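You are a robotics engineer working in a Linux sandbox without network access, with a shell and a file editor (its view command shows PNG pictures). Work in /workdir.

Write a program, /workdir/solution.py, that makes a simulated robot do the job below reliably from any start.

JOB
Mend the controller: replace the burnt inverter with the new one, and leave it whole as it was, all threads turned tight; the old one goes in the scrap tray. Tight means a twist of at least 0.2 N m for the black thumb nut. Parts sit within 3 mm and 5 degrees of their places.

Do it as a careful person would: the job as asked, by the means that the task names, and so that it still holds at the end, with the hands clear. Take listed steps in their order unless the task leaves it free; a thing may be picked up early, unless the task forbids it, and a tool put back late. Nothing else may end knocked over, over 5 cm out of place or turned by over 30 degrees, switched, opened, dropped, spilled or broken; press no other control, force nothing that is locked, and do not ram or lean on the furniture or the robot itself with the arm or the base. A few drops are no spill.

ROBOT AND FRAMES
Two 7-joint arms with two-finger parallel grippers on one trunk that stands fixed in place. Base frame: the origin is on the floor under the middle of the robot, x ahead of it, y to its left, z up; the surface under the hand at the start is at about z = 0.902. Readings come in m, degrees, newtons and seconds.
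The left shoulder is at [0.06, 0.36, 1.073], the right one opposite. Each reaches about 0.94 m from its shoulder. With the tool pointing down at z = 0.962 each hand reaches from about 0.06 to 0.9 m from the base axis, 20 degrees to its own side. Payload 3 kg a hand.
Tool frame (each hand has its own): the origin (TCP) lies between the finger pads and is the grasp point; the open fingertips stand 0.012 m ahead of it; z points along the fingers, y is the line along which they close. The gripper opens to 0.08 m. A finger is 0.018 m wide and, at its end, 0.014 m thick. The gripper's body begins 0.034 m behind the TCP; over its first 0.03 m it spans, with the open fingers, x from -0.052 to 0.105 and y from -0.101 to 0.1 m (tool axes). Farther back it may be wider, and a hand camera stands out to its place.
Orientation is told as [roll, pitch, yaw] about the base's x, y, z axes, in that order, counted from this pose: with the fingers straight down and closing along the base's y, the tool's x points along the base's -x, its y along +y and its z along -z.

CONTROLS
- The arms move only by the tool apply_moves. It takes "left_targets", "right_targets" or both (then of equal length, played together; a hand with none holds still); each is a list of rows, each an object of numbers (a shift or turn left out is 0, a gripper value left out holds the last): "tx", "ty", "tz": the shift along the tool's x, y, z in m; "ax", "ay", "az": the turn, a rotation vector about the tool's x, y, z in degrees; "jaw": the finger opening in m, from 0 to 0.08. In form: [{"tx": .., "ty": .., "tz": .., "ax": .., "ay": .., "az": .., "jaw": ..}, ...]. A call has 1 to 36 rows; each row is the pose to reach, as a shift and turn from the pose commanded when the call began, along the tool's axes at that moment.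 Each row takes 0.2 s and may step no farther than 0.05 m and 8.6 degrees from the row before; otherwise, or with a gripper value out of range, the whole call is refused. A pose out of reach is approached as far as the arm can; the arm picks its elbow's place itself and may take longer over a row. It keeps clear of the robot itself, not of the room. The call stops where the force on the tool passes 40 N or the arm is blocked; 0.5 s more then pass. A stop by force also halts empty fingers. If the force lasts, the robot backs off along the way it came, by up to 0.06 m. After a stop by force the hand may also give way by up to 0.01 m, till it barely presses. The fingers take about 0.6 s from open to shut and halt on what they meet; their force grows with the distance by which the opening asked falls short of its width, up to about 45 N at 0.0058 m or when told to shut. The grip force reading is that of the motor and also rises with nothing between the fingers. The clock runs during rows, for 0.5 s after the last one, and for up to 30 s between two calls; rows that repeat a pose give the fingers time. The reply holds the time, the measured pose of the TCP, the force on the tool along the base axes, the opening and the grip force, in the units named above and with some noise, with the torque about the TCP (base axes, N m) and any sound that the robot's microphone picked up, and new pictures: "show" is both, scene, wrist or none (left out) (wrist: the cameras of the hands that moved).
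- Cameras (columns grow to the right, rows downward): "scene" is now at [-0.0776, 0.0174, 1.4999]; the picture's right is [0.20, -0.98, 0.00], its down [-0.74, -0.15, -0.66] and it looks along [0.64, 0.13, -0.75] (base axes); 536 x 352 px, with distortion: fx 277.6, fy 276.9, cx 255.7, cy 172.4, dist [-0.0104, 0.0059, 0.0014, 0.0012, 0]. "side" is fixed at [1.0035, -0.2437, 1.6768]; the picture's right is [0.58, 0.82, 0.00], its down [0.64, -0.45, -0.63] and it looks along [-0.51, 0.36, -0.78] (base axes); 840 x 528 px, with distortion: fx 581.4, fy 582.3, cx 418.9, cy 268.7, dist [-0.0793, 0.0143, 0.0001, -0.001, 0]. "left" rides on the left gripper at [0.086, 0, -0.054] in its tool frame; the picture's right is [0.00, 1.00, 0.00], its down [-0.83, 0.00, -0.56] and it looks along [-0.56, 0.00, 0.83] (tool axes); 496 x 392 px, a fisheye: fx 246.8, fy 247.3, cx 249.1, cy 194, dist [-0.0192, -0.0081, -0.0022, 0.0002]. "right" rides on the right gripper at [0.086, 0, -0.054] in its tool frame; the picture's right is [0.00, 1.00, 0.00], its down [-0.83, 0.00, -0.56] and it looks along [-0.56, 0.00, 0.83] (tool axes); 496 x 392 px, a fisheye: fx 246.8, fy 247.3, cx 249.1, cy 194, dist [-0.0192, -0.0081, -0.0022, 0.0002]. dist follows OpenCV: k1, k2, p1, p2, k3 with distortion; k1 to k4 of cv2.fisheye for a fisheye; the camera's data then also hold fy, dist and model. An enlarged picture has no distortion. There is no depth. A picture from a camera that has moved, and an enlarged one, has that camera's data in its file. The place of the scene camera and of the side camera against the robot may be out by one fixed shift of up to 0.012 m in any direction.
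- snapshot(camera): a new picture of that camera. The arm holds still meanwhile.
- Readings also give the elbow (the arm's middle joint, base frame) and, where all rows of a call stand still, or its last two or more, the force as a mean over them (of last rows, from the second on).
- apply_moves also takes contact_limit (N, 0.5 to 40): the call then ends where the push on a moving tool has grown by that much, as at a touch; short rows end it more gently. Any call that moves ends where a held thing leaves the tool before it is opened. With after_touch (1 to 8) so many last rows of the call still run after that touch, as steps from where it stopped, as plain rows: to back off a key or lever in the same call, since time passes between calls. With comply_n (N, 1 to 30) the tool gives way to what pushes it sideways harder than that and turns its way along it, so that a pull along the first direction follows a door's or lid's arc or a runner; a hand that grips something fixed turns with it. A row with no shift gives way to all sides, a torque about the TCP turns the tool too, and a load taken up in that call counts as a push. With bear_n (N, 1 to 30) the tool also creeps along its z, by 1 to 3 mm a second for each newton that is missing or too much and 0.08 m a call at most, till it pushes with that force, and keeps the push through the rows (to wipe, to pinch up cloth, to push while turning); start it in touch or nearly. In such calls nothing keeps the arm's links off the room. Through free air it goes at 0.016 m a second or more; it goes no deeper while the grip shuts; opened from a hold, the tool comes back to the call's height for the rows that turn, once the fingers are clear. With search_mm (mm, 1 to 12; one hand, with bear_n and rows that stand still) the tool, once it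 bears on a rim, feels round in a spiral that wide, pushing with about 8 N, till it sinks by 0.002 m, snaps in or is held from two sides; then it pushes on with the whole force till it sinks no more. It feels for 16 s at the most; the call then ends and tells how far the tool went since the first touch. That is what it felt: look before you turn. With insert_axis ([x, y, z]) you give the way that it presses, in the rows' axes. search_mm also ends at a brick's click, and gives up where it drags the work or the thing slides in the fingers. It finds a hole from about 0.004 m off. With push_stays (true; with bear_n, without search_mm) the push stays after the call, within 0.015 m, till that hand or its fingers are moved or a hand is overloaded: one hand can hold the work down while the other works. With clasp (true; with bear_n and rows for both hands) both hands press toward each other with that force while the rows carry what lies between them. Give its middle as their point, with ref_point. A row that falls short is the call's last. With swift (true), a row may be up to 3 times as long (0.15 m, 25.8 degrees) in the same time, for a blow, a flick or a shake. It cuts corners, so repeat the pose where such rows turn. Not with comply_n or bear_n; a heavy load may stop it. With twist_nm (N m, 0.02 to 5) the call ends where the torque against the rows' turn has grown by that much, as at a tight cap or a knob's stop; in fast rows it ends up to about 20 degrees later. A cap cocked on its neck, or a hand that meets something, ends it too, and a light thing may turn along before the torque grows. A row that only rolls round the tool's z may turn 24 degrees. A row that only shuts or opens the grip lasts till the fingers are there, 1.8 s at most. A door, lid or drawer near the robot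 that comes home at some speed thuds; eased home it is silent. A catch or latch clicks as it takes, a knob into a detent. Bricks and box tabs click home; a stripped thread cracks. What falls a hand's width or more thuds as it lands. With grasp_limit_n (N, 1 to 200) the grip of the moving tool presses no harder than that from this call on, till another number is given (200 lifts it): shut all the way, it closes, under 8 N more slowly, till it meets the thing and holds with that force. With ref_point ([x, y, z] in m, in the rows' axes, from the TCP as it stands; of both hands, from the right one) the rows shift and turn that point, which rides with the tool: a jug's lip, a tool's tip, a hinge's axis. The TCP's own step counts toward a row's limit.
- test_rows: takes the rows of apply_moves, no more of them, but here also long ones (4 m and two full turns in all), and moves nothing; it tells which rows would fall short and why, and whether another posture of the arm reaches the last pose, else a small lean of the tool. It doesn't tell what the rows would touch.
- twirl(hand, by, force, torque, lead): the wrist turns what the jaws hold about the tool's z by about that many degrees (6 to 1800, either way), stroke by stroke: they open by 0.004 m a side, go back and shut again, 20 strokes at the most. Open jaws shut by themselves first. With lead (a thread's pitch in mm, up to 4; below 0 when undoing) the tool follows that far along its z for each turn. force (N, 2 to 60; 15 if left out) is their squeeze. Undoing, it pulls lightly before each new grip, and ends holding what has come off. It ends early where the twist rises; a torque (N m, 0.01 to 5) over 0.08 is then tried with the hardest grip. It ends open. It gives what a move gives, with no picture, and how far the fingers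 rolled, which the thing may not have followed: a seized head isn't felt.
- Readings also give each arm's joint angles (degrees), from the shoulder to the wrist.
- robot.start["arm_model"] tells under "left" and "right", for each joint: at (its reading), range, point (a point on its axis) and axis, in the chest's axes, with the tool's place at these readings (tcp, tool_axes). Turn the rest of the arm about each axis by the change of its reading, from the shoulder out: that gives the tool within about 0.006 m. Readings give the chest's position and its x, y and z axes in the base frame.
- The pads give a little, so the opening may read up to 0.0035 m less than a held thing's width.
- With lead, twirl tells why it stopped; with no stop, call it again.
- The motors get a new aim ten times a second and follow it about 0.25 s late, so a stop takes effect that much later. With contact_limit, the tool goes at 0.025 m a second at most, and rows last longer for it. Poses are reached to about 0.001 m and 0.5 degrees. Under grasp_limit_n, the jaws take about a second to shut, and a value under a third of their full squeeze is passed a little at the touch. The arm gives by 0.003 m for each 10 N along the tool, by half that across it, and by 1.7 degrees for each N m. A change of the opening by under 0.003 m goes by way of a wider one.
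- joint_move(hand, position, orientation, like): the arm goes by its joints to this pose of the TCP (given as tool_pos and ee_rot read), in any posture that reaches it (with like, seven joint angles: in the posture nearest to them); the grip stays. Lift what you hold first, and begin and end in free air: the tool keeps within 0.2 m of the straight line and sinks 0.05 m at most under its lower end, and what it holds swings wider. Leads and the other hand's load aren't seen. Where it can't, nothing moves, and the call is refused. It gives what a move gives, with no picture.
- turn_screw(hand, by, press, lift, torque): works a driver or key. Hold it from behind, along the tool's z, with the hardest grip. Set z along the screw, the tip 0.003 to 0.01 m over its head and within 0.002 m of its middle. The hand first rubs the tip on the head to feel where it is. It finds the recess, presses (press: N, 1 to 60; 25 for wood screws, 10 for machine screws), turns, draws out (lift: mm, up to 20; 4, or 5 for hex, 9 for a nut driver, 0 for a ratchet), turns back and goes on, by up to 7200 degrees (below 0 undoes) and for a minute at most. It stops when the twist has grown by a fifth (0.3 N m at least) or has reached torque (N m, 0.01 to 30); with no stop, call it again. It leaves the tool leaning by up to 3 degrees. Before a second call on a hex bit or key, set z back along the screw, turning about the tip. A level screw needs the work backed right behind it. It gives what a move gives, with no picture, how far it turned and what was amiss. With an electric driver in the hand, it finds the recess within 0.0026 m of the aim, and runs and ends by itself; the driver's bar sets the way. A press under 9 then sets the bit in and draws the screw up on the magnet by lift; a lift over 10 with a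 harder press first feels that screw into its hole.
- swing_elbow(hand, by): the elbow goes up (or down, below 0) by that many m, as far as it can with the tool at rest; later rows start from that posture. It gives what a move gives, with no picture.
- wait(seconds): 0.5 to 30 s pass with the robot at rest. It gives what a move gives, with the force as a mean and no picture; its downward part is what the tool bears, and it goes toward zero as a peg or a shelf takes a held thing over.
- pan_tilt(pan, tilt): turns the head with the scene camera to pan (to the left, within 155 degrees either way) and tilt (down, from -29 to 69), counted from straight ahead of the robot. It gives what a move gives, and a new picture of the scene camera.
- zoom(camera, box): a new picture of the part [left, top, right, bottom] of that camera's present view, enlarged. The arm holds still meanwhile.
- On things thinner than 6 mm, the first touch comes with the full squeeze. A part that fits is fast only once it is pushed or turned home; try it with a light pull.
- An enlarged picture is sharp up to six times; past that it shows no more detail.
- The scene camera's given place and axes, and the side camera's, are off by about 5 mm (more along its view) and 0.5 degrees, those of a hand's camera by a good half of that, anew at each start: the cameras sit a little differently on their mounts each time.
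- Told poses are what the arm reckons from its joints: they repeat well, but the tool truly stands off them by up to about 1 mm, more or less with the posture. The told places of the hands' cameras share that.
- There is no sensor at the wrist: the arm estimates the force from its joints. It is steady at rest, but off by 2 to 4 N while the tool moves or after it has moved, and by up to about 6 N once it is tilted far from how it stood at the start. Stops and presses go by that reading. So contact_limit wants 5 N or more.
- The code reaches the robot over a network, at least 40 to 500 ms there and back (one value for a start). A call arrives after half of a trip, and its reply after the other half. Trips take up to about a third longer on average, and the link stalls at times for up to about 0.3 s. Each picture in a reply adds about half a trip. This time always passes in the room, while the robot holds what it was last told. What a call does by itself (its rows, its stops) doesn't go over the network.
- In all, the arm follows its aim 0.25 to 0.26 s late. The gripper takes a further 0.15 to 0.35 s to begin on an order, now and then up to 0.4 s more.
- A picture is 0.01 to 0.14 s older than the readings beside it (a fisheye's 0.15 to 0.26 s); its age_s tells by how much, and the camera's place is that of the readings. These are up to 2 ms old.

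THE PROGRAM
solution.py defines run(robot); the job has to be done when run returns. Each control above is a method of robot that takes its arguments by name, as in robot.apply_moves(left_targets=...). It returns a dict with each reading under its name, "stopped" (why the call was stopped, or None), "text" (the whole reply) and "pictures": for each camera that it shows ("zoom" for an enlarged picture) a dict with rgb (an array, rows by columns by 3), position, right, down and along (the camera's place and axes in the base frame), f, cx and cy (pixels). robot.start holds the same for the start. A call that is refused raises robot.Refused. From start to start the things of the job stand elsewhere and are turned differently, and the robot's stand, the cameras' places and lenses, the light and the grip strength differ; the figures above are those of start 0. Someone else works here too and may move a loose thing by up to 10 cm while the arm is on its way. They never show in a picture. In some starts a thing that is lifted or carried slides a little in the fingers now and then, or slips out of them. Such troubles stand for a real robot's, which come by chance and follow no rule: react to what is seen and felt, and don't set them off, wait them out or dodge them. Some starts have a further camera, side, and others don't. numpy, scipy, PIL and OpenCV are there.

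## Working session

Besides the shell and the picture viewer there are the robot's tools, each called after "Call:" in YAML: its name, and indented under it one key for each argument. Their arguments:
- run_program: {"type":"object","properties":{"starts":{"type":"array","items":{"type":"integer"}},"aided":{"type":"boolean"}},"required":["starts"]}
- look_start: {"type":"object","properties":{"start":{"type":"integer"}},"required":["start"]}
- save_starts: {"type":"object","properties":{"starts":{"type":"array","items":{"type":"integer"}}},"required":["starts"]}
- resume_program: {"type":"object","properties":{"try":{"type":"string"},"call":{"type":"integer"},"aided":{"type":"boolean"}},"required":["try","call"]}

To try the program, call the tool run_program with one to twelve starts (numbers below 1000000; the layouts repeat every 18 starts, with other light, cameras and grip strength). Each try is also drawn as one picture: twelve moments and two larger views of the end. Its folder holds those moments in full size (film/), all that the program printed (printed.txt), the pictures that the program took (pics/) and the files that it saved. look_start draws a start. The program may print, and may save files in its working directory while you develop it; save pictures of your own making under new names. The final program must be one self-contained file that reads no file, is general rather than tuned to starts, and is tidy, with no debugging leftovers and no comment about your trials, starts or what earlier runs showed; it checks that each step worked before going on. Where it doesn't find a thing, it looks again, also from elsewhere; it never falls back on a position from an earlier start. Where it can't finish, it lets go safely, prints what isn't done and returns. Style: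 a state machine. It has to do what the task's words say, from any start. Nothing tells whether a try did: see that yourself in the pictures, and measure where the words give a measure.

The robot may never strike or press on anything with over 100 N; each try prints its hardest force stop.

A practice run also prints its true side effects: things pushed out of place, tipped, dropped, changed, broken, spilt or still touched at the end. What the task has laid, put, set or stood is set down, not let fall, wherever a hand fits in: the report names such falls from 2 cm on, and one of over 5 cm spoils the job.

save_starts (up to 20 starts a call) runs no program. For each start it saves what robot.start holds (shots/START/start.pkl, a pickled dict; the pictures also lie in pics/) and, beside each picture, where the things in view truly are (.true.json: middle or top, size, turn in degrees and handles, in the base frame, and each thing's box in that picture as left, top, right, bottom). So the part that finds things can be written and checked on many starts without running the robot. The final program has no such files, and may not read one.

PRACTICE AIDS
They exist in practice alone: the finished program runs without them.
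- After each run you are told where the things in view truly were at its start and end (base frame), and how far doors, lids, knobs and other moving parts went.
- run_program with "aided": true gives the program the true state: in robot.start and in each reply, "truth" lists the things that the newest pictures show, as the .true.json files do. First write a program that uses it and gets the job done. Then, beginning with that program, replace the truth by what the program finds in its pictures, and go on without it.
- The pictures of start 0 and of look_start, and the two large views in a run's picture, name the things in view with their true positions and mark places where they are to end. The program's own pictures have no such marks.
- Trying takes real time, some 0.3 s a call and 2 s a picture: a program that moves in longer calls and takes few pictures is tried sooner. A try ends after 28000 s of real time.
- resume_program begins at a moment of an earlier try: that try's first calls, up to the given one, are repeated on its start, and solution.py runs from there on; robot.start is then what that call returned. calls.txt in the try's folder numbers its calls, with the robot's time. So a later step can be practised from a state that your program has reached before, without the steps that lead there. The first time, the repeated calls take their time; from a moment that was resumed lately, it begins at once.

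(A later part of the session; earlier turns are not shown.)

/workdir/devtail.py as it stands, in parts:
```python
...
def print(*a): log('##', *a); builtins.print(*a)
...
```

Call:
run_program:
  starts: [384,385,386,387,388,389,390,391,392,393,394,395]

```text
start 384: the program ran to its end; ended at 1196 s after 561 calls; force stops 0; side effects: none; picture: runs/060_start384/film.png
truly, at the start (base frame, m): motor controller base middle [0.692, 0.047, 0.95], turned -92.0 degrees; inverter middle [0.781, -0.02, 0.923], turned -23.0 degrees; blue controller cover middle [0.692, 0.047, 0.953], turned -92.0 degrees; black thumb nut middle [0.694, 0.107, 0.987], turned -92.0 degrees; black thumb nut middle [0.689, -0.013, 0.987], turned -92.0 degrees; scrap top [0.71, -0.165, 0.906], turned -90.0 degrees; spares holder middle [0.7, 0.24, 0.909], turned -90.0 degrees; scrap tray middle [0.71, -0.165, 0.919], turned -90.0 degrees; parts scale tare button middle [0.612, -0.455, 0.921], slid to -0.0 (shut 0.0, open 0.002); parts scale middle [0.698, -0.4, 0.911], turned -90.0 degrees
truly, at the end (base frame, m): motor controller base middle [0.692, 0.047, 0.95], turned -95.0 degrees; inverter middle [0.69, 0.027, 0.949], turned -95.0 degrees; blue controller cover middle [0.691, 0.047, 0.953], turned -95.0 degrees; black thumb nut middle [0.697, 0.107, 0.987], turned 14.0 degrees; black thumb nut middle [0.686, -0.013, 0.987], turned 44.0 degrees; burnt inverter middle [0.71, -0.144, 0.927], turned -90.0 degrees; scrap top [0.71, -0.165, 0.906], turned -90.0 degrees; parts scale tare button middle [0.612, -0.455, 0.921], slid to -0.0 (shut 0.0, open 0.002); parts scale middle [0.698, -0.4, 0.911], turned -90.0 degrees; spares holder middle [0.7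, 0.24, 0.909], turned -90.0 degrees; scrap tray middle [0.71, -0.165, 0.919], turned -90.0 degrees
truly, parts that move: parts scale tare button slides from 0 (shut) to 2 (open) mm: -0 at the start, -0 to -0 on the way, -0 at the end; left rework bench drawer slides from 0 (shut) to 415 (open) mm: 0 at the start, 0 to 0 on the way, 0 at the end
take the cover off: the cover slipped out of the fingers
The controller is mended.

start 385: the program ran to its end; ended at 1033 s after 534 calls; force stops 0; side effects: none; picture: runs/060_start385/film.png
truly, at the start (base frame, m): motor controller base middle [0.756, 0.007, 0.95], turned -93.0 degrees; inverter middle [0.811, 0.153, 0.923], turned -34.0 degrees; blue controller cover middle [0.756, 0.007, 0.953], turned -93.0 degrees; black thumb nut middle [0.759, 0.067, 0.987], turned -93.0 degrees; black thumb nut middle [0.753, -0.053, 0.987], turned -93.0 degrees; scrap top [0.8, -0.193, 0.906], turned 8.0 degrees; scrap tray middle [0.8, -0.193, 0.919], turned 8.0 degrees; parts scale middle [0.748, -0.5, 0.911], turned -90.0 degrees; parts scale tare button middle [0.662, -0.555, 0.921], slid to -0.0 (shut 0.0, open 0.002); spares holder middle [0.75, 0.14, 0.909], turned -90.0 degrees
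truly, at the end (base frame, m): motor controller base middle [0.755, 0.006, 0.95], turned -95.0 degrees; inverter middle [0.753, -0.014, 0.949], turned -95.0 degrees; blue controller cover middle [0.755, 0.006, 0.953], turned -95.0 degrees; black thumb nut middle [0.76, 0.066, 0.987], turned 45.0 degrees; black thumb nut middle [0.749, -0.054, 0.987], turned 14.0 degrees; burnt inverter middle [0.78, -0.196, 0.927], turned -121.0 degrees; scrap top [0.8, -0.193, 0.906], turned 8.0 degrees; parts scale tare button middle [0.662, -0.555, 0.921], slid to -0.0 (shut 0.0, open 0.002); parts scale middle [0.748, -0.5, 0.911], turned -90.0 degrees
truly, parts that move: parts scale tare button slides from 0 (shut) to 2 (open) mm: -0 at the start, -0 to -0 on the way, -0 at the end; left rework bench drawer slides from 0 (shut) to 415 (open) mm: 0 at the start, 0 to 0 on the way, 0 at the end
The controller is mended.

start 386: the program ran to its end; ended at 1328 s after 636 calls; force stops 0; side effects: none; picture: runs/060_start386/film.png
truly, at the start (base frame, m): motor controller base middle [0.661, 0.049, 0.95], turned -53.0 degrees; inverter middle [0.544, 0.193, 0.923], turned -148.0 degrees; blue controller cover middle [0.661, 0.049, 0.953], turned -53.0 degrees; black thumb nut middle [0.625, 0.097, 0.987], turned -53.0 degrees; black thumb nut middle [0.697, 0.001, 0.987], turned -53.0 degrees; scrap top [0.685, -0.146, 0.906], turned 172.0 degrees; scrap tray middle [0.685, -0.146, 0.919], turned 172.0 degrees; spares holder middle [0.7, 0.19, 0.909], turned -90.0 degrees; left rework bench drawer middle [0.696, -0.071, 0.778], slid to 0.0 (shut 0.0, open 0.415); parts scale middle [0.698, -0.45, 0.911], turned -90.0 degrees; parts scale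 tare button middle [0.612, -0.505, 0.921], slid to -0.0 (shut 0.0, open 0.002)
truly, at the end (base frame, m): motor controller base middle [0.664, 0.051, 0.95], turned -57.0 degrees; inverter middle [0.653, 0.068, 0.949], turned -57.0 degrees; inverter middle [0.675, 0.034, 0.95], turned -57.0 degrees; blue controller cover middle [0.664, 0.051, 0.953], turned -57.0 degrees; black thumb nut middle [0.631, 0.101, 0.987], turned 109.0 degrees; black thumb nut middle [0.696, 0.0, 0.987], turned 120.0 degrees; burnt inverter middle [0.665, -0.142, 0.927], turned -59.0 degrees; scrap top [0.685, -0.146, 0.906], turned 172.0 degrees; parts scale tare button middle [0.612, -0.505, 0.921], slid to -0.0 (shut 0.0, open 0.002); parts scale middle [0.698, -0.45, 0.911], turned -90.0 degrees; spares holder middle [0.7, 0.19, 0.909], turned -90.0 degrees; scrap tray middle [0.685, -0.146, 0.919], turned 172.0 degrees
truly, parts that move: left rework bench drawer slides from 0 (shut) to 415 (open) mm: 0 at the start, 0 to 0 on the way, 0 at the end; parts scale tare button slides from 0 (shut) to 2 (open) mm: -0 at the start, -0 to -0 on the way, -0 at the end
plug the new inverter in: the new inverter slipped out of the fingers
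The controller is mended.

start 387: the program ran to its end; ended at 1199 s after 608 calls; force stops 0; side effects: none; picture: runs/060_start387/film.png
truly, at the start (base frame, m): motor controller base middle [0.741, -0.114, 0.95], turned -91.0 degrees; inverter middle [0.659, -0.048, 0.923], turned -19.0 degrees; blue controller cover middle [0.741, -0.114, 0.953], turned -91.0 degrees; black thumb nut middle [0.742, -0.054, 0.987], turned -91.0 degrees; black thumb nut middle [0.74, -0.174, 0.987], turned -91.0 degrees; scrap top [0.76, -0.315, 0.906], turned -90.0 degrees; spares holder middle [0.75, 0.09, 0.909], turned -90.0 degrees; scrap tray middle [0.76, -0.315, 0.919], turned -90.0 degrees; safety goggles middle [0.948, 0.05, 0.939], turned -70.0 degrees; parts scale tare button middle [0.662, -0.605, 0.921], slid to -0.0 (shut 0.0, open 0.002)
truly, at the end (base frame, m): motor controller base middle [0.739, -0.111, 0.95], turned -93.0 degrees; inverter middle [0.739, -0.131, 0.949], turned -93.0 degrees; blue controller cover middle [0.74, -0.111, 0.953], turned -93.0 degrees; black thumb nut middle [0.742, -0.051, 0.987], turned -102.0 degrees; black thumb nut middle [0.736, -0.171, 0.987], turned -45.0 degrees; burnt inverter middle [0.762, -0.294, 0.927], turned -90.0 degrees; scrap top [0.76, -0.315, 0.906], turned -90.0 degrees; scrap tray middle [0.76, -0.315, 0.919], turned -90.0 degrees; parts scale tare button middle [0.662, -0.605, 0.921], slid to -0.0 (shut 0.0, open 0.002); parts scale middle [0.748, -0.55, 0.911], turned -90.0 degrees
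truly, parts that move: parts scale tare button slides from 0 (shut) to 2 (open) mm: -0 at the start, -0 to -0 on the way, -0 at the end; left rework bench drawer slides from 0 (shut) to 415 (open) mm: 0 at the start, 0 to 0 on the way, 0 at the end
take the cover off: the cover slipped out of the fingers
The controller is mended.

start 388: the program ran to its end; ended at 1111 s after 535 calls; force stops 0; side effects: none; picture: runs/060_start388/film.png
truly, at the start (base frame, m): motor controller base middle [0.622, 0.071, 0.95], turned -103.0 degrees; inverter middle [0.798, 0.09, 0.923], turned 148.0 degrees; blue controller cover middle [0.622, 0.071, 0.953], turned -103.0 degrees; black thumb nut middle [0.636, 0.129, 0.987], turned -103.0 degrees; black thumb nut middle [0.608, 0.013, 0.987], turned -103.0 degrees; scrap top [0.71, -0.115, 0.906], turned -90.0 degrees; spares holder middle [0.7, 0.29, 0.909], turned -90.0 degrees; parts scale tare button middle [0.612, -0.405, 0.921], slid to -0.0 (shut 0.0, open 0.002); safety goggles middle [0.898, 0.25, 0.939], turned -70.0 degrees; scrap tray middle [0.71, -0.115, 0.919], turned -90.0 degrees; parts scale middle [0.698, -0.35, 0.911], turned -90.0 degrees
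truly, at the end (base frame, m): motor controller base middle [0.622, 0.072, 0.95], turned -106.0 degrees; inverter middle [0.616, 0.053, 0.949], turned -107.0 degrees; blue controller cover middle [0.621, 0.072, 0.953], turned -106.0 degrees; black thumb nut middle [0.639, 0.13, 0.987], turned 2.0 degrees; black thumb nut middle [0.605, 0.015, 0.987], turned 37.0 degrees; burnt inverter middle [0.711, -0.093, 0.927], turned -90.0 degrees; scrap top [0.71, -0.115, 0.906], turned -90.0 degrees; parts scale tare button middle [0.612, -0.405, 0.921], slid to -0.0 (shut 0.0, open 0.002); parts scale middle [0.698, -0.35, 0.911], turned -90.0 degrees; spares holder middle [0.7, 0.29, 0.909], turned -90.0 degrees
truly, parts that move: parts scale tare button slides from 0 (shut) to 2 (open) mm: -0 at the start, -0 to -0 on the way, -0 at the end; left rework bench drawer slides from 0 (shut) to 415 (open) mm: 0 at the start, 0 to 0 on the way, 0 at the end
The controller is mended.

start 389: the program ran to its end; ended at 1120 s after 527 calls; force stops 0; side effects: none; picture: runs/060_start389/film.png
truly, at the start (base frame, m): motor controller base middle [0.663, -0.001, 0.95], turned -65.0 degrees; inverter middle [0.618, 0.145, 0.923], turned -121.0 degrees; blue controller cover middle [0.663, -0.001, 0.953], turned -65.0 degrees; black thumb nut middle [0.638, 0.054, 0.987], turned -65.0 degrees; black thumb nut middle [0.689, -0.055, 0.987], turned -65.0 degrees; scrap top [0.71, -0.215, 0.906], turned -90.0 degrees; scrap tray middle [0.71, -0.215, 0.919], turned -90.0 degrees; spares holder middle [0.7, 0.19, 0.909], turned -90.0 degrees; parts scale middle [0.698, -0.45, 0.911], turned -90.0 degrees; parts scale tare button middle [0.612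, -0.505, 0.921], slid to -0.0 (shut 0.0, open 0.002); safety goggles middle [0.898, 0.15, 0.939], turned -70.0 degrees; left rework bench drawer middle [0.696, -0.071, 0.778], slid to 0.0 (shut 0.0, open 0.415); pliers middle [0.942, -0.105, 0.91], turned -60.0 degrees
truly, at the end (base frame, m): motor controller base middle [0.663, -0.002, 0.95], turned -66.0 degrees; inverter middle [0.672, -0.02, 0.949], turned -66.0 degrees; blue controller cover middle [0.663, -0.001, 0.953], turned -66.0 degrees; black thumb nut middle [0.639, 0.053, 0.987], turned 71.0 degrees; black thumb nut middle [0.688, -0.057, 0.987], turned -118.0 degrees; burnt inverter middle [0.709, -0.195, 0.927], turned -60.0 degrees; scrap top [0.71, -0.215, 0.906], turned -90.0 degrees; parts scale tare button middle [0.612, -0.505, 0.921], slid to -0.0 (shut 0.0, open 0.002); parts scale middle [0.698, -0.45, 0.911], turned -90.0 degrees; scrap tray middle [0.71, -0.215, 0.919], turned -90.0 degrees; spares holder middle [0.7, 0.19, 0.909], turned -90.0 degrees
truly, parts that move: parts scale tare button slides from 0 (shut) to 2 (open) mm: -0 at the start, -0 to -0 on the way, -0 at the end; left rework bench drawer slides from 0 (shut) to 415 (open) mm: 0 at the start, 0 to 0 on the way, 0 at the end
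The controller is mended.

start 390: the program ran to its end; ended at 1300 s after 599 calls; force stops 0; side effects: none; picture: runs/060_start390/film.png
truly, at the start (base frame, m): motor controller base middle [0.664, 0.041, 0.95], turned -91.0 degrees; inverter middle [0.83, -0.005, 0.923], turned -65.0 degrees; blue controller cover middle [0.664, 0.041, 0.953], turned -91.0 degrees; black thumb nut middle [0.665, 0.101, 0.987], turned -91.0 degrees; black thumb nut middle [0.663, -0.019, 0.987], turned -91.0 degrees; scrap top [0.715, -0.134, 0.906], turned 0.0 degrees; scrap tray middle [0.715, -0.134, 0.919], turned 0.0 degrees; spares holder middle [0.7, 0.19, 0.909], turned -90.0 degrees; parts scale middle [0.698, -0.45, 0.911], turned -90.0 degrees; parts scale tare button middle [0.612, -0.505, 0.921], slid to -0.0 (shut 0.0, open 0.002); safety goggles middle [0.898, 0.15, 0.939], turned -70.0 degrees
truly, at the end (base frame, m): motor controller base middle [0.664, 0.05, 0.95], turned -93.0 degrees; inverter middle [0.663, 0.03, 0.949], turned -93.0 degrees; blue controller cover middle [0.665, 0.05, 0.953], turned -93.0 degrees; black thumb nut middle [0.667, 0.11, 0.987], turned 49.0 degrees; black thumb nut middle [0.661, -0.01, 0.987], turned 47.0 degrees; burnt inverter middle [0.715, -0.133, 0.927], turned -90.0 degrees; scrap top [0.715, -0.134, 0.906], turned 0.0 degrees; parts scale tare button middle [0.612, -0.505, 0.921], slid to -0.0 (shut 0.0, open 0.002); parts scale middle [0.698, -0.45, 0.911], turned -90.0 degrees; spares holder middle [0.7, 0.19, 0.909], turned -90.0 degrees; scrap tray middle [0.715, -0.134, 0.919], turned 0.0 degrees
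truly, parts that move: parts scale tare button slides from 0 (shut) to 2 (open) mm: -0 at the start, -0 to -0 on the way, -0 at the end; left rework bench drawer slides from 0 (shut) to 415 (open) mm: 0 at the start, 0 to 0 on the way, 0 at the end
The controller is mended.

start 391: the program ran to its end; ended at 1153 s after 529 calls; force stops 0; side effects: none; picture: runs/060_start391/film.png
truly, at the start (base frame, m): motor controller base middle [0.737, 0.063, 0.95], turned -56.0 degrees; inverter middle [0.801, 0.325, 0.923], turned -18.0 degrees; blue controller cover middle [0.737, 0.063, 0.953], turned -56.0 degrees; black thumb nut middle [0.703, 0.113, 0.987], turned -56.0 degrees; black thumb nut middle [0.77, 0.014, 0.987], turned -56.0 degrees; scrap top [0.81, -0.165, 0.906], turned -90.0 degrees; scrap tray middle [0.81, -0.165, 0.919], turned -90.0 degrees; spares holder middle [0.8, 0.24, 0.909], turned -90.0 degrees; parts scale tare button middle [0.712, -0.455, 0.921], slid to -0.0 (shut 0.0, open 0.002); parts scale middle [0.798, -0.4, 0.911], turned -90.0 degrees
truly, at the end (base frame, m): motor controller base middle [0.737, 0.063, 0.95], turned -56.0 degrees; inverter middle [0.748, 0.047, 0.949], turned -56.0 degrees; blue controller cover middle [0.737, 0.064, 0.953], turned -56.0 degrees; black thumb nut middle [0.703, 0.113, 0.987], turned 85.0 degrees; black thumb nut middle [0.771, 0.014, 0.987], turned -10.0 degrees; burnt inverter middle [0.811, -0.185, 0.927], turned -120.0 degrees; scrap top [0.81, -0.165, 0.906], turned -90.0 degrees; parts scale tare button middle [0.712, -0.455, 0.921], slid to -0.0 (shut 0.0, open 0.002); parts scale middle [0.798, -0.4, 0.911], turned -90.0 degrees
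truly, parts that move: parts scale tare button slides from 0 (shut) to 2 (open) mm: -0 at the start, -0 to -0 on the way, -0 at the end; left rework bench drawer slides from 0 (shut) to 415 (open) mm: 0 at the start, 0 to 0 on the way, 0 at the end
The controller is mended.

start 392: the program ran to its end; ended at 1286 s after 645 calls; force stops 0; side effects: none; picture: runs/060_start392/film.png
truly, at the start (base frame, m): motor controller base middle [0.739, 0.101, 0.95], turned -103.0 degrees; inverter middle [0.759, 0.342, 0.923], turned -130.0 degrees; blue controller cover middle [0.739, 0.101, 0.953], turned -103.0 degrees; black thumb nut middle [0.753, 0.16, 0.987], turned -103.0 degrees; black thumb nut middle [0.726, 0.043, 0.987], turned -103.0 degrees; scrap top [0.76, -0.165, 0.906], turned -90.0 degrees; scrap tray middle [0.76, -0.165, 0.919], turned -90.0 degrees; spares holder middle [0.75, 0.24, 0.909], turned -90.0 degrees; parts scale tare button middle [0.662, -0.455, 0.921], slid to -0.0 (shut 0.0, open 0.002); parts scale middle [0.748, -0.4, 0.911], turned -90.0 degrees
truly, at the end (base frame, m): motor controller base middle [0.736, 0.101, 0.95], turned -105.0 degrees; inverter middle [0.741, 0.12, 0.949], turned -105.0 degrees; inverter middle [0.731, 0.081, 0.949], turned -105.0 degrees; blue controller cover middle [0.735, 0.101, 0.953], turned -105.0 degrees; black thumb nut middle [0.751, 0.159, 0.987], turned -25.0 degrees; black thumb nut middle [0.721, 0.043, 0.987], turned 6.0 degrees; burnt inverter middle [0.761, -0.145, 0.927], turned -60.0 degrees; scrap top [0.76, -0.165, 0.906], turned -90.0 degrees; parts scale tare button middle [0.662, -0.455, 0.921], slid to -0.0 (shut 0.0, open 0.002); parts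 scale middle [0.748, -0.4, 0.911], turned -90.0 degrees; spares holder middle [0.75, 0.24, 0.909], turned -90.0 degrees
truly, parts that move: parts scale tare button slides from 0 (shut) to 2 (open) mm: -0 at the start, -0 to -0 on the way, -0 at the end; left rework bench drawer slides from 0 (shut) to 415 (open) mm: 0 at the start, 0 to 0 on the way, 0 at the end; right rework bench drawer slides from 0 (shut) to 415 (open) mm: 0 at the start, 0 to 0 on the way, 0 at the end
put the cover on: the controller is not where it was
The controller is mended.

start 393: the program ran to its end; ended at 1240 s after 479 calls; force stops 0; side effects: none; picture: runs/060_start393/film.png
truly, at the start (base frame, m): motor controller base middle [0.648, 0.06, 0.95], turned -54.0 degrees; inverter middle [0.795, 0.019, 0.923], turned 20.0 degrees; blue controller cover middle [0.648, 0.06, 0.953], turned -54.0 degrees; black thumb nut middle [0.612, 0.108, 0.987], turned -54.0 degrees; black thumb nut middle [0.683, 0.011, 0.987], turned -54.0 degrees; scrap top [0.71, -0.115, 0.906], turned -90.0 degrees; spares holder middle [0.7, 0.29, 0.909], turned -90.0 degrees; scrap tray middle [0.71, -0.115, 0.919], turned -90.0 degrees; parts scale middle [0.698, -0.35, 0.911], turned -90.0 degrees; parts scale tare button middle [0.612, -0.405, 0.921], slid to -0.0 (shut 0.0, open 0.002); safety goggles middle [0.898, 0.25, 0.939], turned -70.0 degrees; pliers middle [0.942, -0.005, 0.91], turned -60.0 degrees; plastic beaker middle [0.998, -0.26, 0.942], turned 0.0 degrees
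truly, at the end (base frame, m): motor controller base middle [0.648, 0.06, 0.95], turned -56.0 degrees; inverter middle [0.659, 0.044, 0.949], turned -56.0 degrees; blue controller cover middle [0.648, 0.061, 0.953], turned -56.0 degrees; black thumb nut middle [0.614, 0.11, 0.987], turned 115.0 degrees; black thumb nut middle [0.682, 0.011, 0.987], turned 112.0 degrees; burnt inverter middle [0.709, -0.094, 0.927], turned -59.0 degrees; scrap top [0.71, -0.115, 0.906], turned -90.0 degrees; parts scale tare button middle [0.612, -0.405, 0.921], slid to -0.0 (shut 0.0, open 0.002); parts scale middle [0.698, -0.35, 0.911], turned -90.0 degrees; spares holder middle [0.7, 0.29, 0.909], turned -90.0 degrees
truly, parts that move: parts scale tare button slides from 0 (shut) to 2 (open) mm: -0 at the start, -0 to -0 on the way, -0 at the end; left rework bench drawer slides from 0 (shut) to 415 (open) mm: 0 at the start, 0 to 0 on the way, 0 at the end
The controller is mended.

start 394: the program ran to its end; ended at 1162 s after 543 calls; force stops 0; side effects: none; picture: runs/060_start394/film.png
truly, at the start (base frame, m): motor controller base middle [0.651, 0.136, 0.95], turned -109.0 degrees; inverter middle [0.841, 0.101, 0.923], turned 118.0 degrees; blue controller cover middle [0.651, 0.136, 0.953], turned -109.0 degrees; black thumb nut middle [0.67, 0.192, 0.987], turned -109.0 degrees; black thumb nut middle [0.631, 0.079, 0.987], turned -109.0 degrees; scrap top [0.71, -0.115, 0.906], turned -90.0 degrees; spares holder middle [0.7, 0.29, 0.909], turned -90.0 degrees; scrap tray middle [0.71, -0.115, 0.919], turned -90.0 degrees; parts scale middle [0.698, -0.35, 0.911], turned -90.0 degrees; parts scale tare button middle [0.612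, -0.405, 0.921], slid to -0.0 (shut 0.0, open 0.002); safety goggles middle [0.898, 0.25, 0.939], turned -70.0 degrees
truly, at the end (base frame, m): motor controller base middle [0.649, 0.136, 0.95], turned -110.0 degrees; inverter middle [0.643, 0.117, 0.949], turned -110.0 degrees; blue controller cover middle [0.649, 0.135, 0.953], turned -110.0 degrees; black thumb nut middle [0.67, 0.192, 0.987], turned 1.0 degrees; black thumb nut middle [0.629, 0.079, 0.987], turned 10.0 degrees; burnt inverter middle [0.711, -0.095, 0.927], turned -121.0 degrees; scrap top [0.71, -0.115, 0.906], turned -90.0 degrees; parts scale tare button middle [0.612, -0.405, 0.921], slid to -0.0 (shut 0.0, open 0.002); parts scale middle [0.698, -0.35, 0.911], turned -90.0 degrees; spares holder middle [0.7, 0.29, 0.909], turned -90.0 degrees
truly, parts that move: parts scale tare button slides from 0 (shut) to 2 (open) mm: -0 at the start, -0 to -0 on the way, -0 at the end; left rework bench drawer slides from 0 (shut) to 415 (open) mm: 0 at the start, 0 to 0 on the way, 0 at the end
The controller is mended.

start 395: the program ran to its end; ended at 1832 s after 660 calls; force stops 0; side effects: none; picture: runs/060_start395/film.png
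truly, at the start (base frame, m): motor controller base middle [0.652, 0.008, 0.95], turned -49.0 degrees; inverter middle [0.632, 0.197, 0.91], turned -46.0 degrees; blue controller cover middle [0.652, 0.008, 0.953], turned -49.0 degrees; black thumb nut middle [0.612, 0.053, 0.987], turned -49.0 degrees; black thumb nut middle [0.691, -0.037, 0.987], turned -49.0 degrees; scrap top [0.71, -0.215, 0.906], turned -90.0 degrees; scrap tray middle [0.71, -0.215, 0.919], turned -90.0 degrees; parts scale middle [0.698, -0.45, 0.911], turned -90.0 degrees; parts scale tare button middle [0.612, -0.505, 0.921], slid to -0.0 (shut 0.0, open 0.002); spares holder middle [0.7, 0.19, 0.909], turned -90.0 degrees; pliers middle [0.942, -0.105, 0.91], turned -60.0 degrees; left rework bench drawer middle [0.696, -0.071, 0.778], slid to 0.0 (shut 0.0, open 0.415)
truly, at the end (base frame, m): motor controller base middle [0.653, 0.007, 0.95], turned -50.0 degrees; inverter middle [0.64, 0.023, 0.949], turned -50.0 degrees; inverter middle [0.666, -0.008, 0.949], turned -50.0 degrees; blue controller cover middle [0.654, 0.008, 0.953], turned -50.0 degrees; black thumb nut middle [0.615, 0.053, 0.987], turned 121.0 degrees; black thumb nut middle [0.692, -0.039, 0.987], turned -4.0 degrees; burnt inverter middle [0.71, -0.195, 0.927], turned -61.0 degrees; scrap top [0.71, -0.215, 0.906], turned -90.0 degrees; parts scale tare button middle [0.612, -0.505, 0.921], slid to -0.0 (shut 0.0, open 0.002); parts scale middle [0.698, -0.45, 0.911], turned -90.0 degrees; scrap tray middle [0.71, -0.215, 0.919], turned -90.0 degrees; spares holder middle [0.7, 0.19, 0.909], turned -90.0 degrees
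truly, parts that move: parts scale tare button slides from 0 (shut) to 2 (open) mm: -0 at the start, -0 to -0 on the way, -0 at the end; left rework bench drawer slides from 0 (shut) to 415 (open) mm: 0 at the start, 0 to 0 on the way, 0 at the end
plug the new inverter in: the new inverter slipped out of the fingers
The controller is mended.
```

```bash
cd /workdir && ls runs/060_start386 runs/060_start386/film && for s in 384 385 386 387 388 389 390 391 392 393 394 395; do echo -n "$s: "; ls runs/060_start$s/pics/*.png | tail -1; done; cat mont.py
```

```text
runs/060_start386:
calls.txt
film
film.png
pics
printed.txt
solution.py

runs/060_start386/film:
00_0s.png
01_52s.png
02_91s.png
03_128s.png
04_198s.png
05_292s.png
06_412s.png
07_577s.png
08_843s.png
09_990s.png
10_1160s.png
11_1328s.png
384: runs/060_start384/pics/610_zoom.png
385: runs/060_start385/pics/579_zoom.png
386: runs/060_start386/pics/688_zoom.png
387: runs/060_start387/pics/657_zoom.png
388: runs/060_start388/pics/581_zoom.png
389: runs/060_start389/pics/574_zoom.png
390: runs/060_start390/pics/648_zoom.png
391: runs/060_start391/pics/576_zoom.png
392: runs/060_start392/pics/696_zoom.png
393: runs/060_start393/pics/527_zoom.png
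394: runs/060_start394/pics/589_zoom.png
395: runs/060_start395/pics/714_zoom.png
import sys
from PIL import Image, ImageDraw
out=sys.argv[1]; cols=int(sys.argv[2]); w=int(sys.argv[3]); fs=sys.argv[4:]
ims=[Image.open(f).convert('RGB') for f in fs]
h=max(int(i.height*w/i.width) for i in ims)
M=Image.new('RGB',(w*cols,h*((len(ims)+cols-1)//cols)))
for k,i in enumerate(ims):
    j=i.resize((w,int(i.height*w/i.width)),Image.LANCZOS); ImageDraw.Draw(j).text((2,2),'/'.join(fs[k].split('/')[-3:]).replace('pics/',''),fill=(255,255,0))
    M.paste(j,(w*(k%cols),h*(k//cols)))
M.save(out)
```

View /workdir/runs/060_start386/film.png

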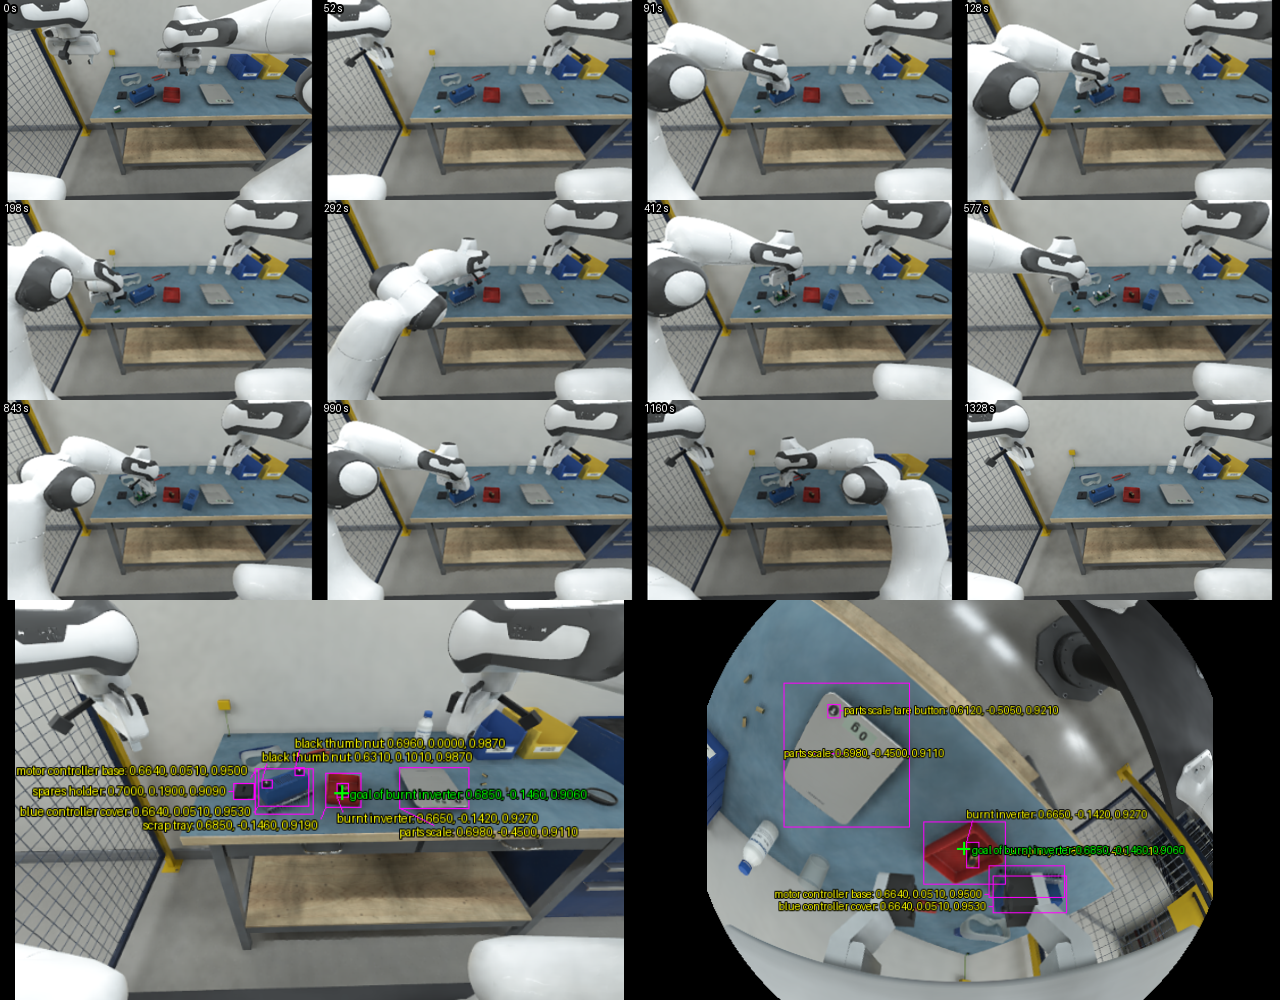

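```bash
cd /workdir && python mont.py v/m.png 4 360 $(for s in 384 385 386 387 388 389 390 391 392 393 394 395; do ls runs/060_start$s/pics/*.png | tail -1; done); head -c 600 runs/060_start386/calls.txt; grep -n -i "click" -r runs/05*/log.txt runs/03*/log.txt | head -5
```

```text
1 5.0 s apply_moves
2 5.1 s zoom
3 5.2 s zoom
4 5.4 s snapshot
5 10.4 s apply_moves
6 10.5 s zoom
7 10.6 s zoom
8 10.7 s snapshot
9 13.4 s apply_moves
10 13.4 s snapshot
11 16.0 s apply_moves
12 16.1 s snapshot
13 19.1 s apply_moves
14 22.4 s apply_moves
15 22.5 s zoom
16 24.1 s apply_moves
17 24.2 s zoom
18 28.8 s apply_moves
19 28.9 s zoom
20 30.5 s apply_moves
21 30.6 s zoom
22 52.1 s apply_moves
23 55.9 s apply_moves
24 56.0 s zoom
25 57.6 s apply_moves
26 57.6 s zoom
27 61.9 s apply_moves
28 65.7 s apply_moves
29 65.8 s zoom
30 67.4 s apply_moves
31 67.4 s zoom
32 71.1 s apply_moves
33 78
```

View /workdir/v/m.png

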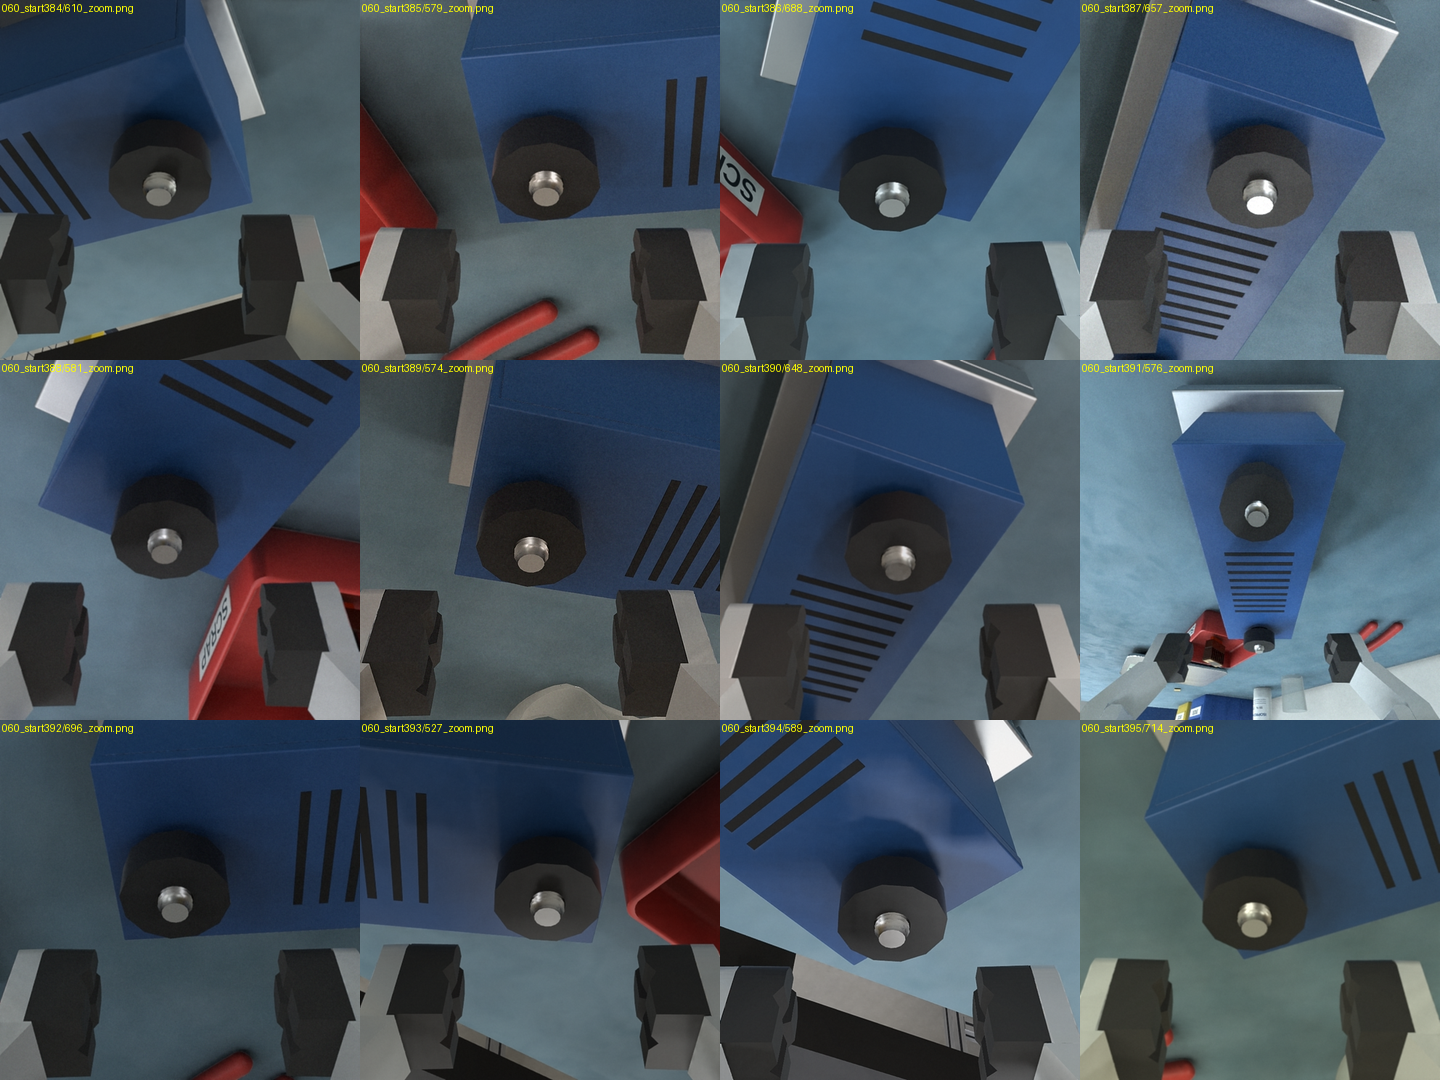

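```bash
cd /workdir && awk '$2>790 && $2<880' runs/060_start386/calls.txt; cat brk.py; cat reshead.py; for s in 386 393 395; do tail -3 runs/060_start$s/calls.txt; done; ls runs/060_start386/pics | sed -n '800,804p'; cat runs/060_start386/pics/420_*.json | head -30
```

```text
298 792.0 s apply_moves
299 792.1 s zoom
300 797.5 s apply_moves
301 800.5 s apply_moves
302 801.7 s apply_moves
303 802.9 s apply_moves
304 805.9 s apply_moves
305 809.0 s apply_moves
306 809.0 s zoom
307 810.6 s apply_moves
308 810.7 s zoom
309 813.5 s apply_moves
310 818.1 s apply_moves
311 819.8 s apply_moves
312 822.7 s apply_moves
313 826.3 s apply_moves
314 826.4 s zoom
315 828.0 s apply_moves
316 828.0 s zoom
317 831.3 s apply_moves
318 831.4 s zoom
319 833.2 s apply_moves
320 837.2 s apply_moves
321 837.3 s zoom
322 839.1 s apply_moves
323 843.3 s apply_moves
324 845.0 s apply_moves
325 846.0 s apply_moves
326 847.9 s apply_moves
327 849.1 s apply_moves
328 850.6 s apply_moves
329 850.7 s zoom
330 852.3 s apply_moves
331 852.4 s zoom
332 858.4 s apply_moves
333 862.8 s apply_moves
334 862.9 s zoom
335 864.5 s apply_moves
336 864.5 s zoom
337 870.6 s apply_moves
338 871.8 s apply_moves
339 875.8 s apply_moves
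340 876.9 s apply_moves
341 878.1 s apply_moves
342 879.2 s apply_moves
_pp=prepare
def prepare(job):
    _pp(job)
    def test():
        for nut in job.nuts:
            arm=job.reach_nut(nut,1); u=arm.twist(); p=job.grip_hard(arm); o=[]
            for k in range(30):
                arm.play([row((0,0,0,0,0,-3))])
                ts=[t for t in arm.link.readings.get('truth') or [] if t['name']=='black thumb nut']
                o.append('%.2f/%d'%(u-arm.read('moment')[2],min(ts,key=lambda t:length(arm.pose[:3,3]-t['centre']))['yaw']))
            print(*o); arm.ease_off(p); arm.let_go()
    job.states={'look':job.look_round,'test':test}
import base64,zlib
_li=Link.__init__
def _li2(s,robot):
    _li(s,robot); s.readings['pictures']={n:robot.snapshot(camera=n)['pictures'][n] for n in ('left','right')}; s.readings.setdefault('arm_model',{'left': {'at': [3.96, -6.36, 4.3, 105.89, 0.46, 80.45, 8.22], 'range': [[-164.0, 164.0], [-99.0, 99.0], [-164.0, 164.0], [6.0, 174.0], [-164.0, 164.0], [-33.0, 179.0], [-209.0, 119.0]], 'point': [[0.06, 0.36, 0.0], [0.06, 0.36, 0.0], [0.0251, 0.3624, 0.3141], [0.1062, 0.3506, 0.3232], [0.4945, 0.2943, 0.3408], [0.4945, 0.2943, 0.3408], [0.5816, 0.2818, 0.2338]], 'axis': [[0.0, 0.0, -1.0], [0.0691, 0.9976, 0.0], [0.1105, -0.0077, -0.9938], [0.1432, 0.9897, 0.0083], [-0.9762, 0.1399, 0.1658], [0.1419, 0.9899, 0.0003], [-0.0001, -0.0003, 1.0]], 'slides': [False, False, False, False, False, False, False], 'tcp': [0.5817, 0.2818, 0.1338], 'tool_axes': [[-1.0, -0.0012, -0.0001], [-0.0012, 1.0, 0.0003], [0.0001, 0.0003, -1.0]]}, 'right': {'at': [4.66, 5.35, 3.0, 84.31, -0.27, 90.42, 7.67], 'range': [[-164.0, 164.0], [-99.0, 99.0], [-164.0, 164.0], [6.0, 174.0], [-164.0, 164.0], [-33.0, 179.0], [-209.0, 119.0]], 'point': [[0.06, -0.36, 0.0],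 [0.06, -0.36, 0.0], [0.0894, -0.3576, 0.3146], [0.1708, -0.3466, 0.3069], [0.5509, -0.296, 0.3917], [0.5509, -0.296, 0.3917], [0.638, -0.2843, 0.2846]], 'axis': [[0.0, 0.0, 1.0], [-0.0813, 0.9967, 0.0], [0.093, 0.0076, 0.9956], [-0.1331, 0.9911, 0.0049], [0.9911, 0.1331, 0.006], [-0.1331, 0.9911, 0.0001], [-0.0013, -0.0001, -1.0]], 'slides': [False, False, False, False, False, False, False], 'tcp': [0.6379, -0.2843, 0.1846], 'tool_axes': [[-1.0, 0.0004, 0.0013], [0.0004, 1.0, -0.0001], [-0.0013, -0.0001, -1.0]]}})
Link.__init__=_li2
634 1323.6 s apply_moves
635 1325.1 s apply_moves
636 1328.3 s apply_moves
477 1233.1 s apply_moves
478 1235.0 s apply_moves
479 1239.4 s apply_moves
658 1826.8 s apply_moves
659 1828.8 s apply_moves
660 1832.0 s apply_movescat: 'runs/060_start386/pics/420_*.json': No such file or directory
```

```bash
cd /workdir && cat > solution.py <<'E'
def run(robot):
    print([l for l in robot.start['text'].splitlines() if 'heard' in l or 'stop' in l or 'left_width' in l or 'left_tool' in l or 'left_wrist' in l])
    def show(r):
        print(r['left_tool_pos'], r['left_wrist_force'], [l for l in r['text'].splitlines() if 'heard' in l],
              [(t['name'][:9], t['centre'][2], t.get('tilt')) for t in r.get('truth') or [] if t['name'] in ('inverter', 'motor controller base')])
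    show(robot.apply_moves(left_targets=[{'tz': 0}], show='both'))
    for k in range(4):
        show(robot.apply_moves(left_targets=[{'tz': -.001}, {'tz': -.002}, {'tz': -.003}, {'tz': -.003}, {'tz': -.003}], show='both'))
E
```

```text
(no output)
```

Call:
resume_program:
  try: "060_start386"
  call: 323
  aided: true

```text
start 386: the program ran to its end; ended at 851 s after 5 calls; force stops 0; side effects: mc driver1 is still touched; picture: runs/061_start386/film.png
truly, at the start (base frame, m): motor controller base middle [0.661, 0.049, 0.95], turned -53.0 degrees; inverter middle [0.544, 0.193, 0.923], turned -148.0 degrees; blue controller cover middle [0.661, 0.049, 0.953], turned -53.0 degrees; black thumb nut middle [0.625, 0.097, 0.987], turned -53.0 degrees; black thumb nut middle [0.697, 0.001, 0.987], turned -53.0 degrees; scrap top [0.685, -0.146, 0.906], turned 172.0 degrees; scrap tray middle [0.685, -0.146, 0.919], turned 172.0 degrees; spares holder middle [0.7, 0.19, 0.909], turned -90.0 degrees; left rework bench drawer middle [0.696, -0.071, 0.778], slid to 0.0 (shut 0.0, open 0.415); parts scale middle [0.698, -0.45, 0.911], turned -90.0 degrees; parts scale tare button middle [0.612, -0.505, 0.921], slid to -0.0 (shut 0.0, open 0.002)
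truly, at the end (base frame, m): motor controller base middle [0.66, 0.049, 0.95], turned -53.0 degrees; inverter middle [0.648, 0.065, 0.949], turned -53.0 degrees; inverter middle [0.672, 0.033, 0.949], turned -53.0 degrees; blue controller cover middle [0.62, -0.26, 0.929], turned -30.0 degrees; black thumb nut middle [0.62, 0.26, 0.909], turned 150.0 degrees; black thumb nut middle [0.59, -0.03, 0.909], turned 150.0 degrees; burnt inverter middle [0.665, -0.142, 0.927], turned -59.0 degrees; scrap top [0.685, -0.146, 0.906], turned 172.0 degrees; spares holder middle [0.7, 0.19, 0.909], turned -90.0 degrees; scrap tray middle [0.685, -0.146, 0.919], turned 172.0 degrees; left rework bench drawer middle [0.696, -0.071, 0.778], slid to 0.0 (shut 0.0, open 0.415); safety goggles middle [0.898, 0.15, 0.939], turned -70.0 degrees; pliers middle [0.942, -0.105, 0.91], turned -60.0 degrees; parts scale tare button middle [0.612, -0.505, 0.921], slid to -0.0 (shut 0.0, open 0.002); parts scale middle [0.698, -0.45, 0.911], turned -90.0 degrees
truly, parts that move: left rework bench drawer slides from 0 (shut) to 415 (open) mm: 0 at the start, 0 to 0 on the way, 0 at the end; parts scale tare button slides from 0 (shut) to 2 (open) mm: -0 at the start, -0 to -0 on the way, -0 at the end
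['left_tool_pos: [0.6719, 0.0328, 0.9686]', 'left_wrist_force: [-4.9, 3.6, 18.8]', 'left_width: 0.0373', 'heard: snap']
[0.6719, 0.0328, 0.9686] [-5.0, 3.7, 19.0] [] [('motor con', 0.95, 0), ('inverter', 0.949, 0), ('inverter', 0.949, 1)]
[0.6719, 0.0328, 0.9686] [-3.8, 3.0, 15.7] [] [('motor con', 0.95, 0), ('inverter', 0.949, 0), ('inverter', 0.949, 1)]
[0.6719, 0.0327, 0.9686] [-2.4, 2.2, 10.6] [] [('motor con', 0.95, 0), ('inverter', 0.949, 0), ('inverter', 0.949, 1)]
[0.6719, 0.0327, 0.9686] [-0.7, 1.2, 5.7] [] [('motor con', 0.95, 0), ('inverter', 0.949, 0), ('inverter', 0.949, 1)]
[0.6719, 0.0327, 0.9686] [0.7, 1.2, 0.2] [] [('motor con', 0.95, 0), ('inverter', 0.949, 0), ('inverter', 0.949, 1)]
```

```bash
cd /workdir && cp final_060.py solution.py
```

```text
(no output)
```

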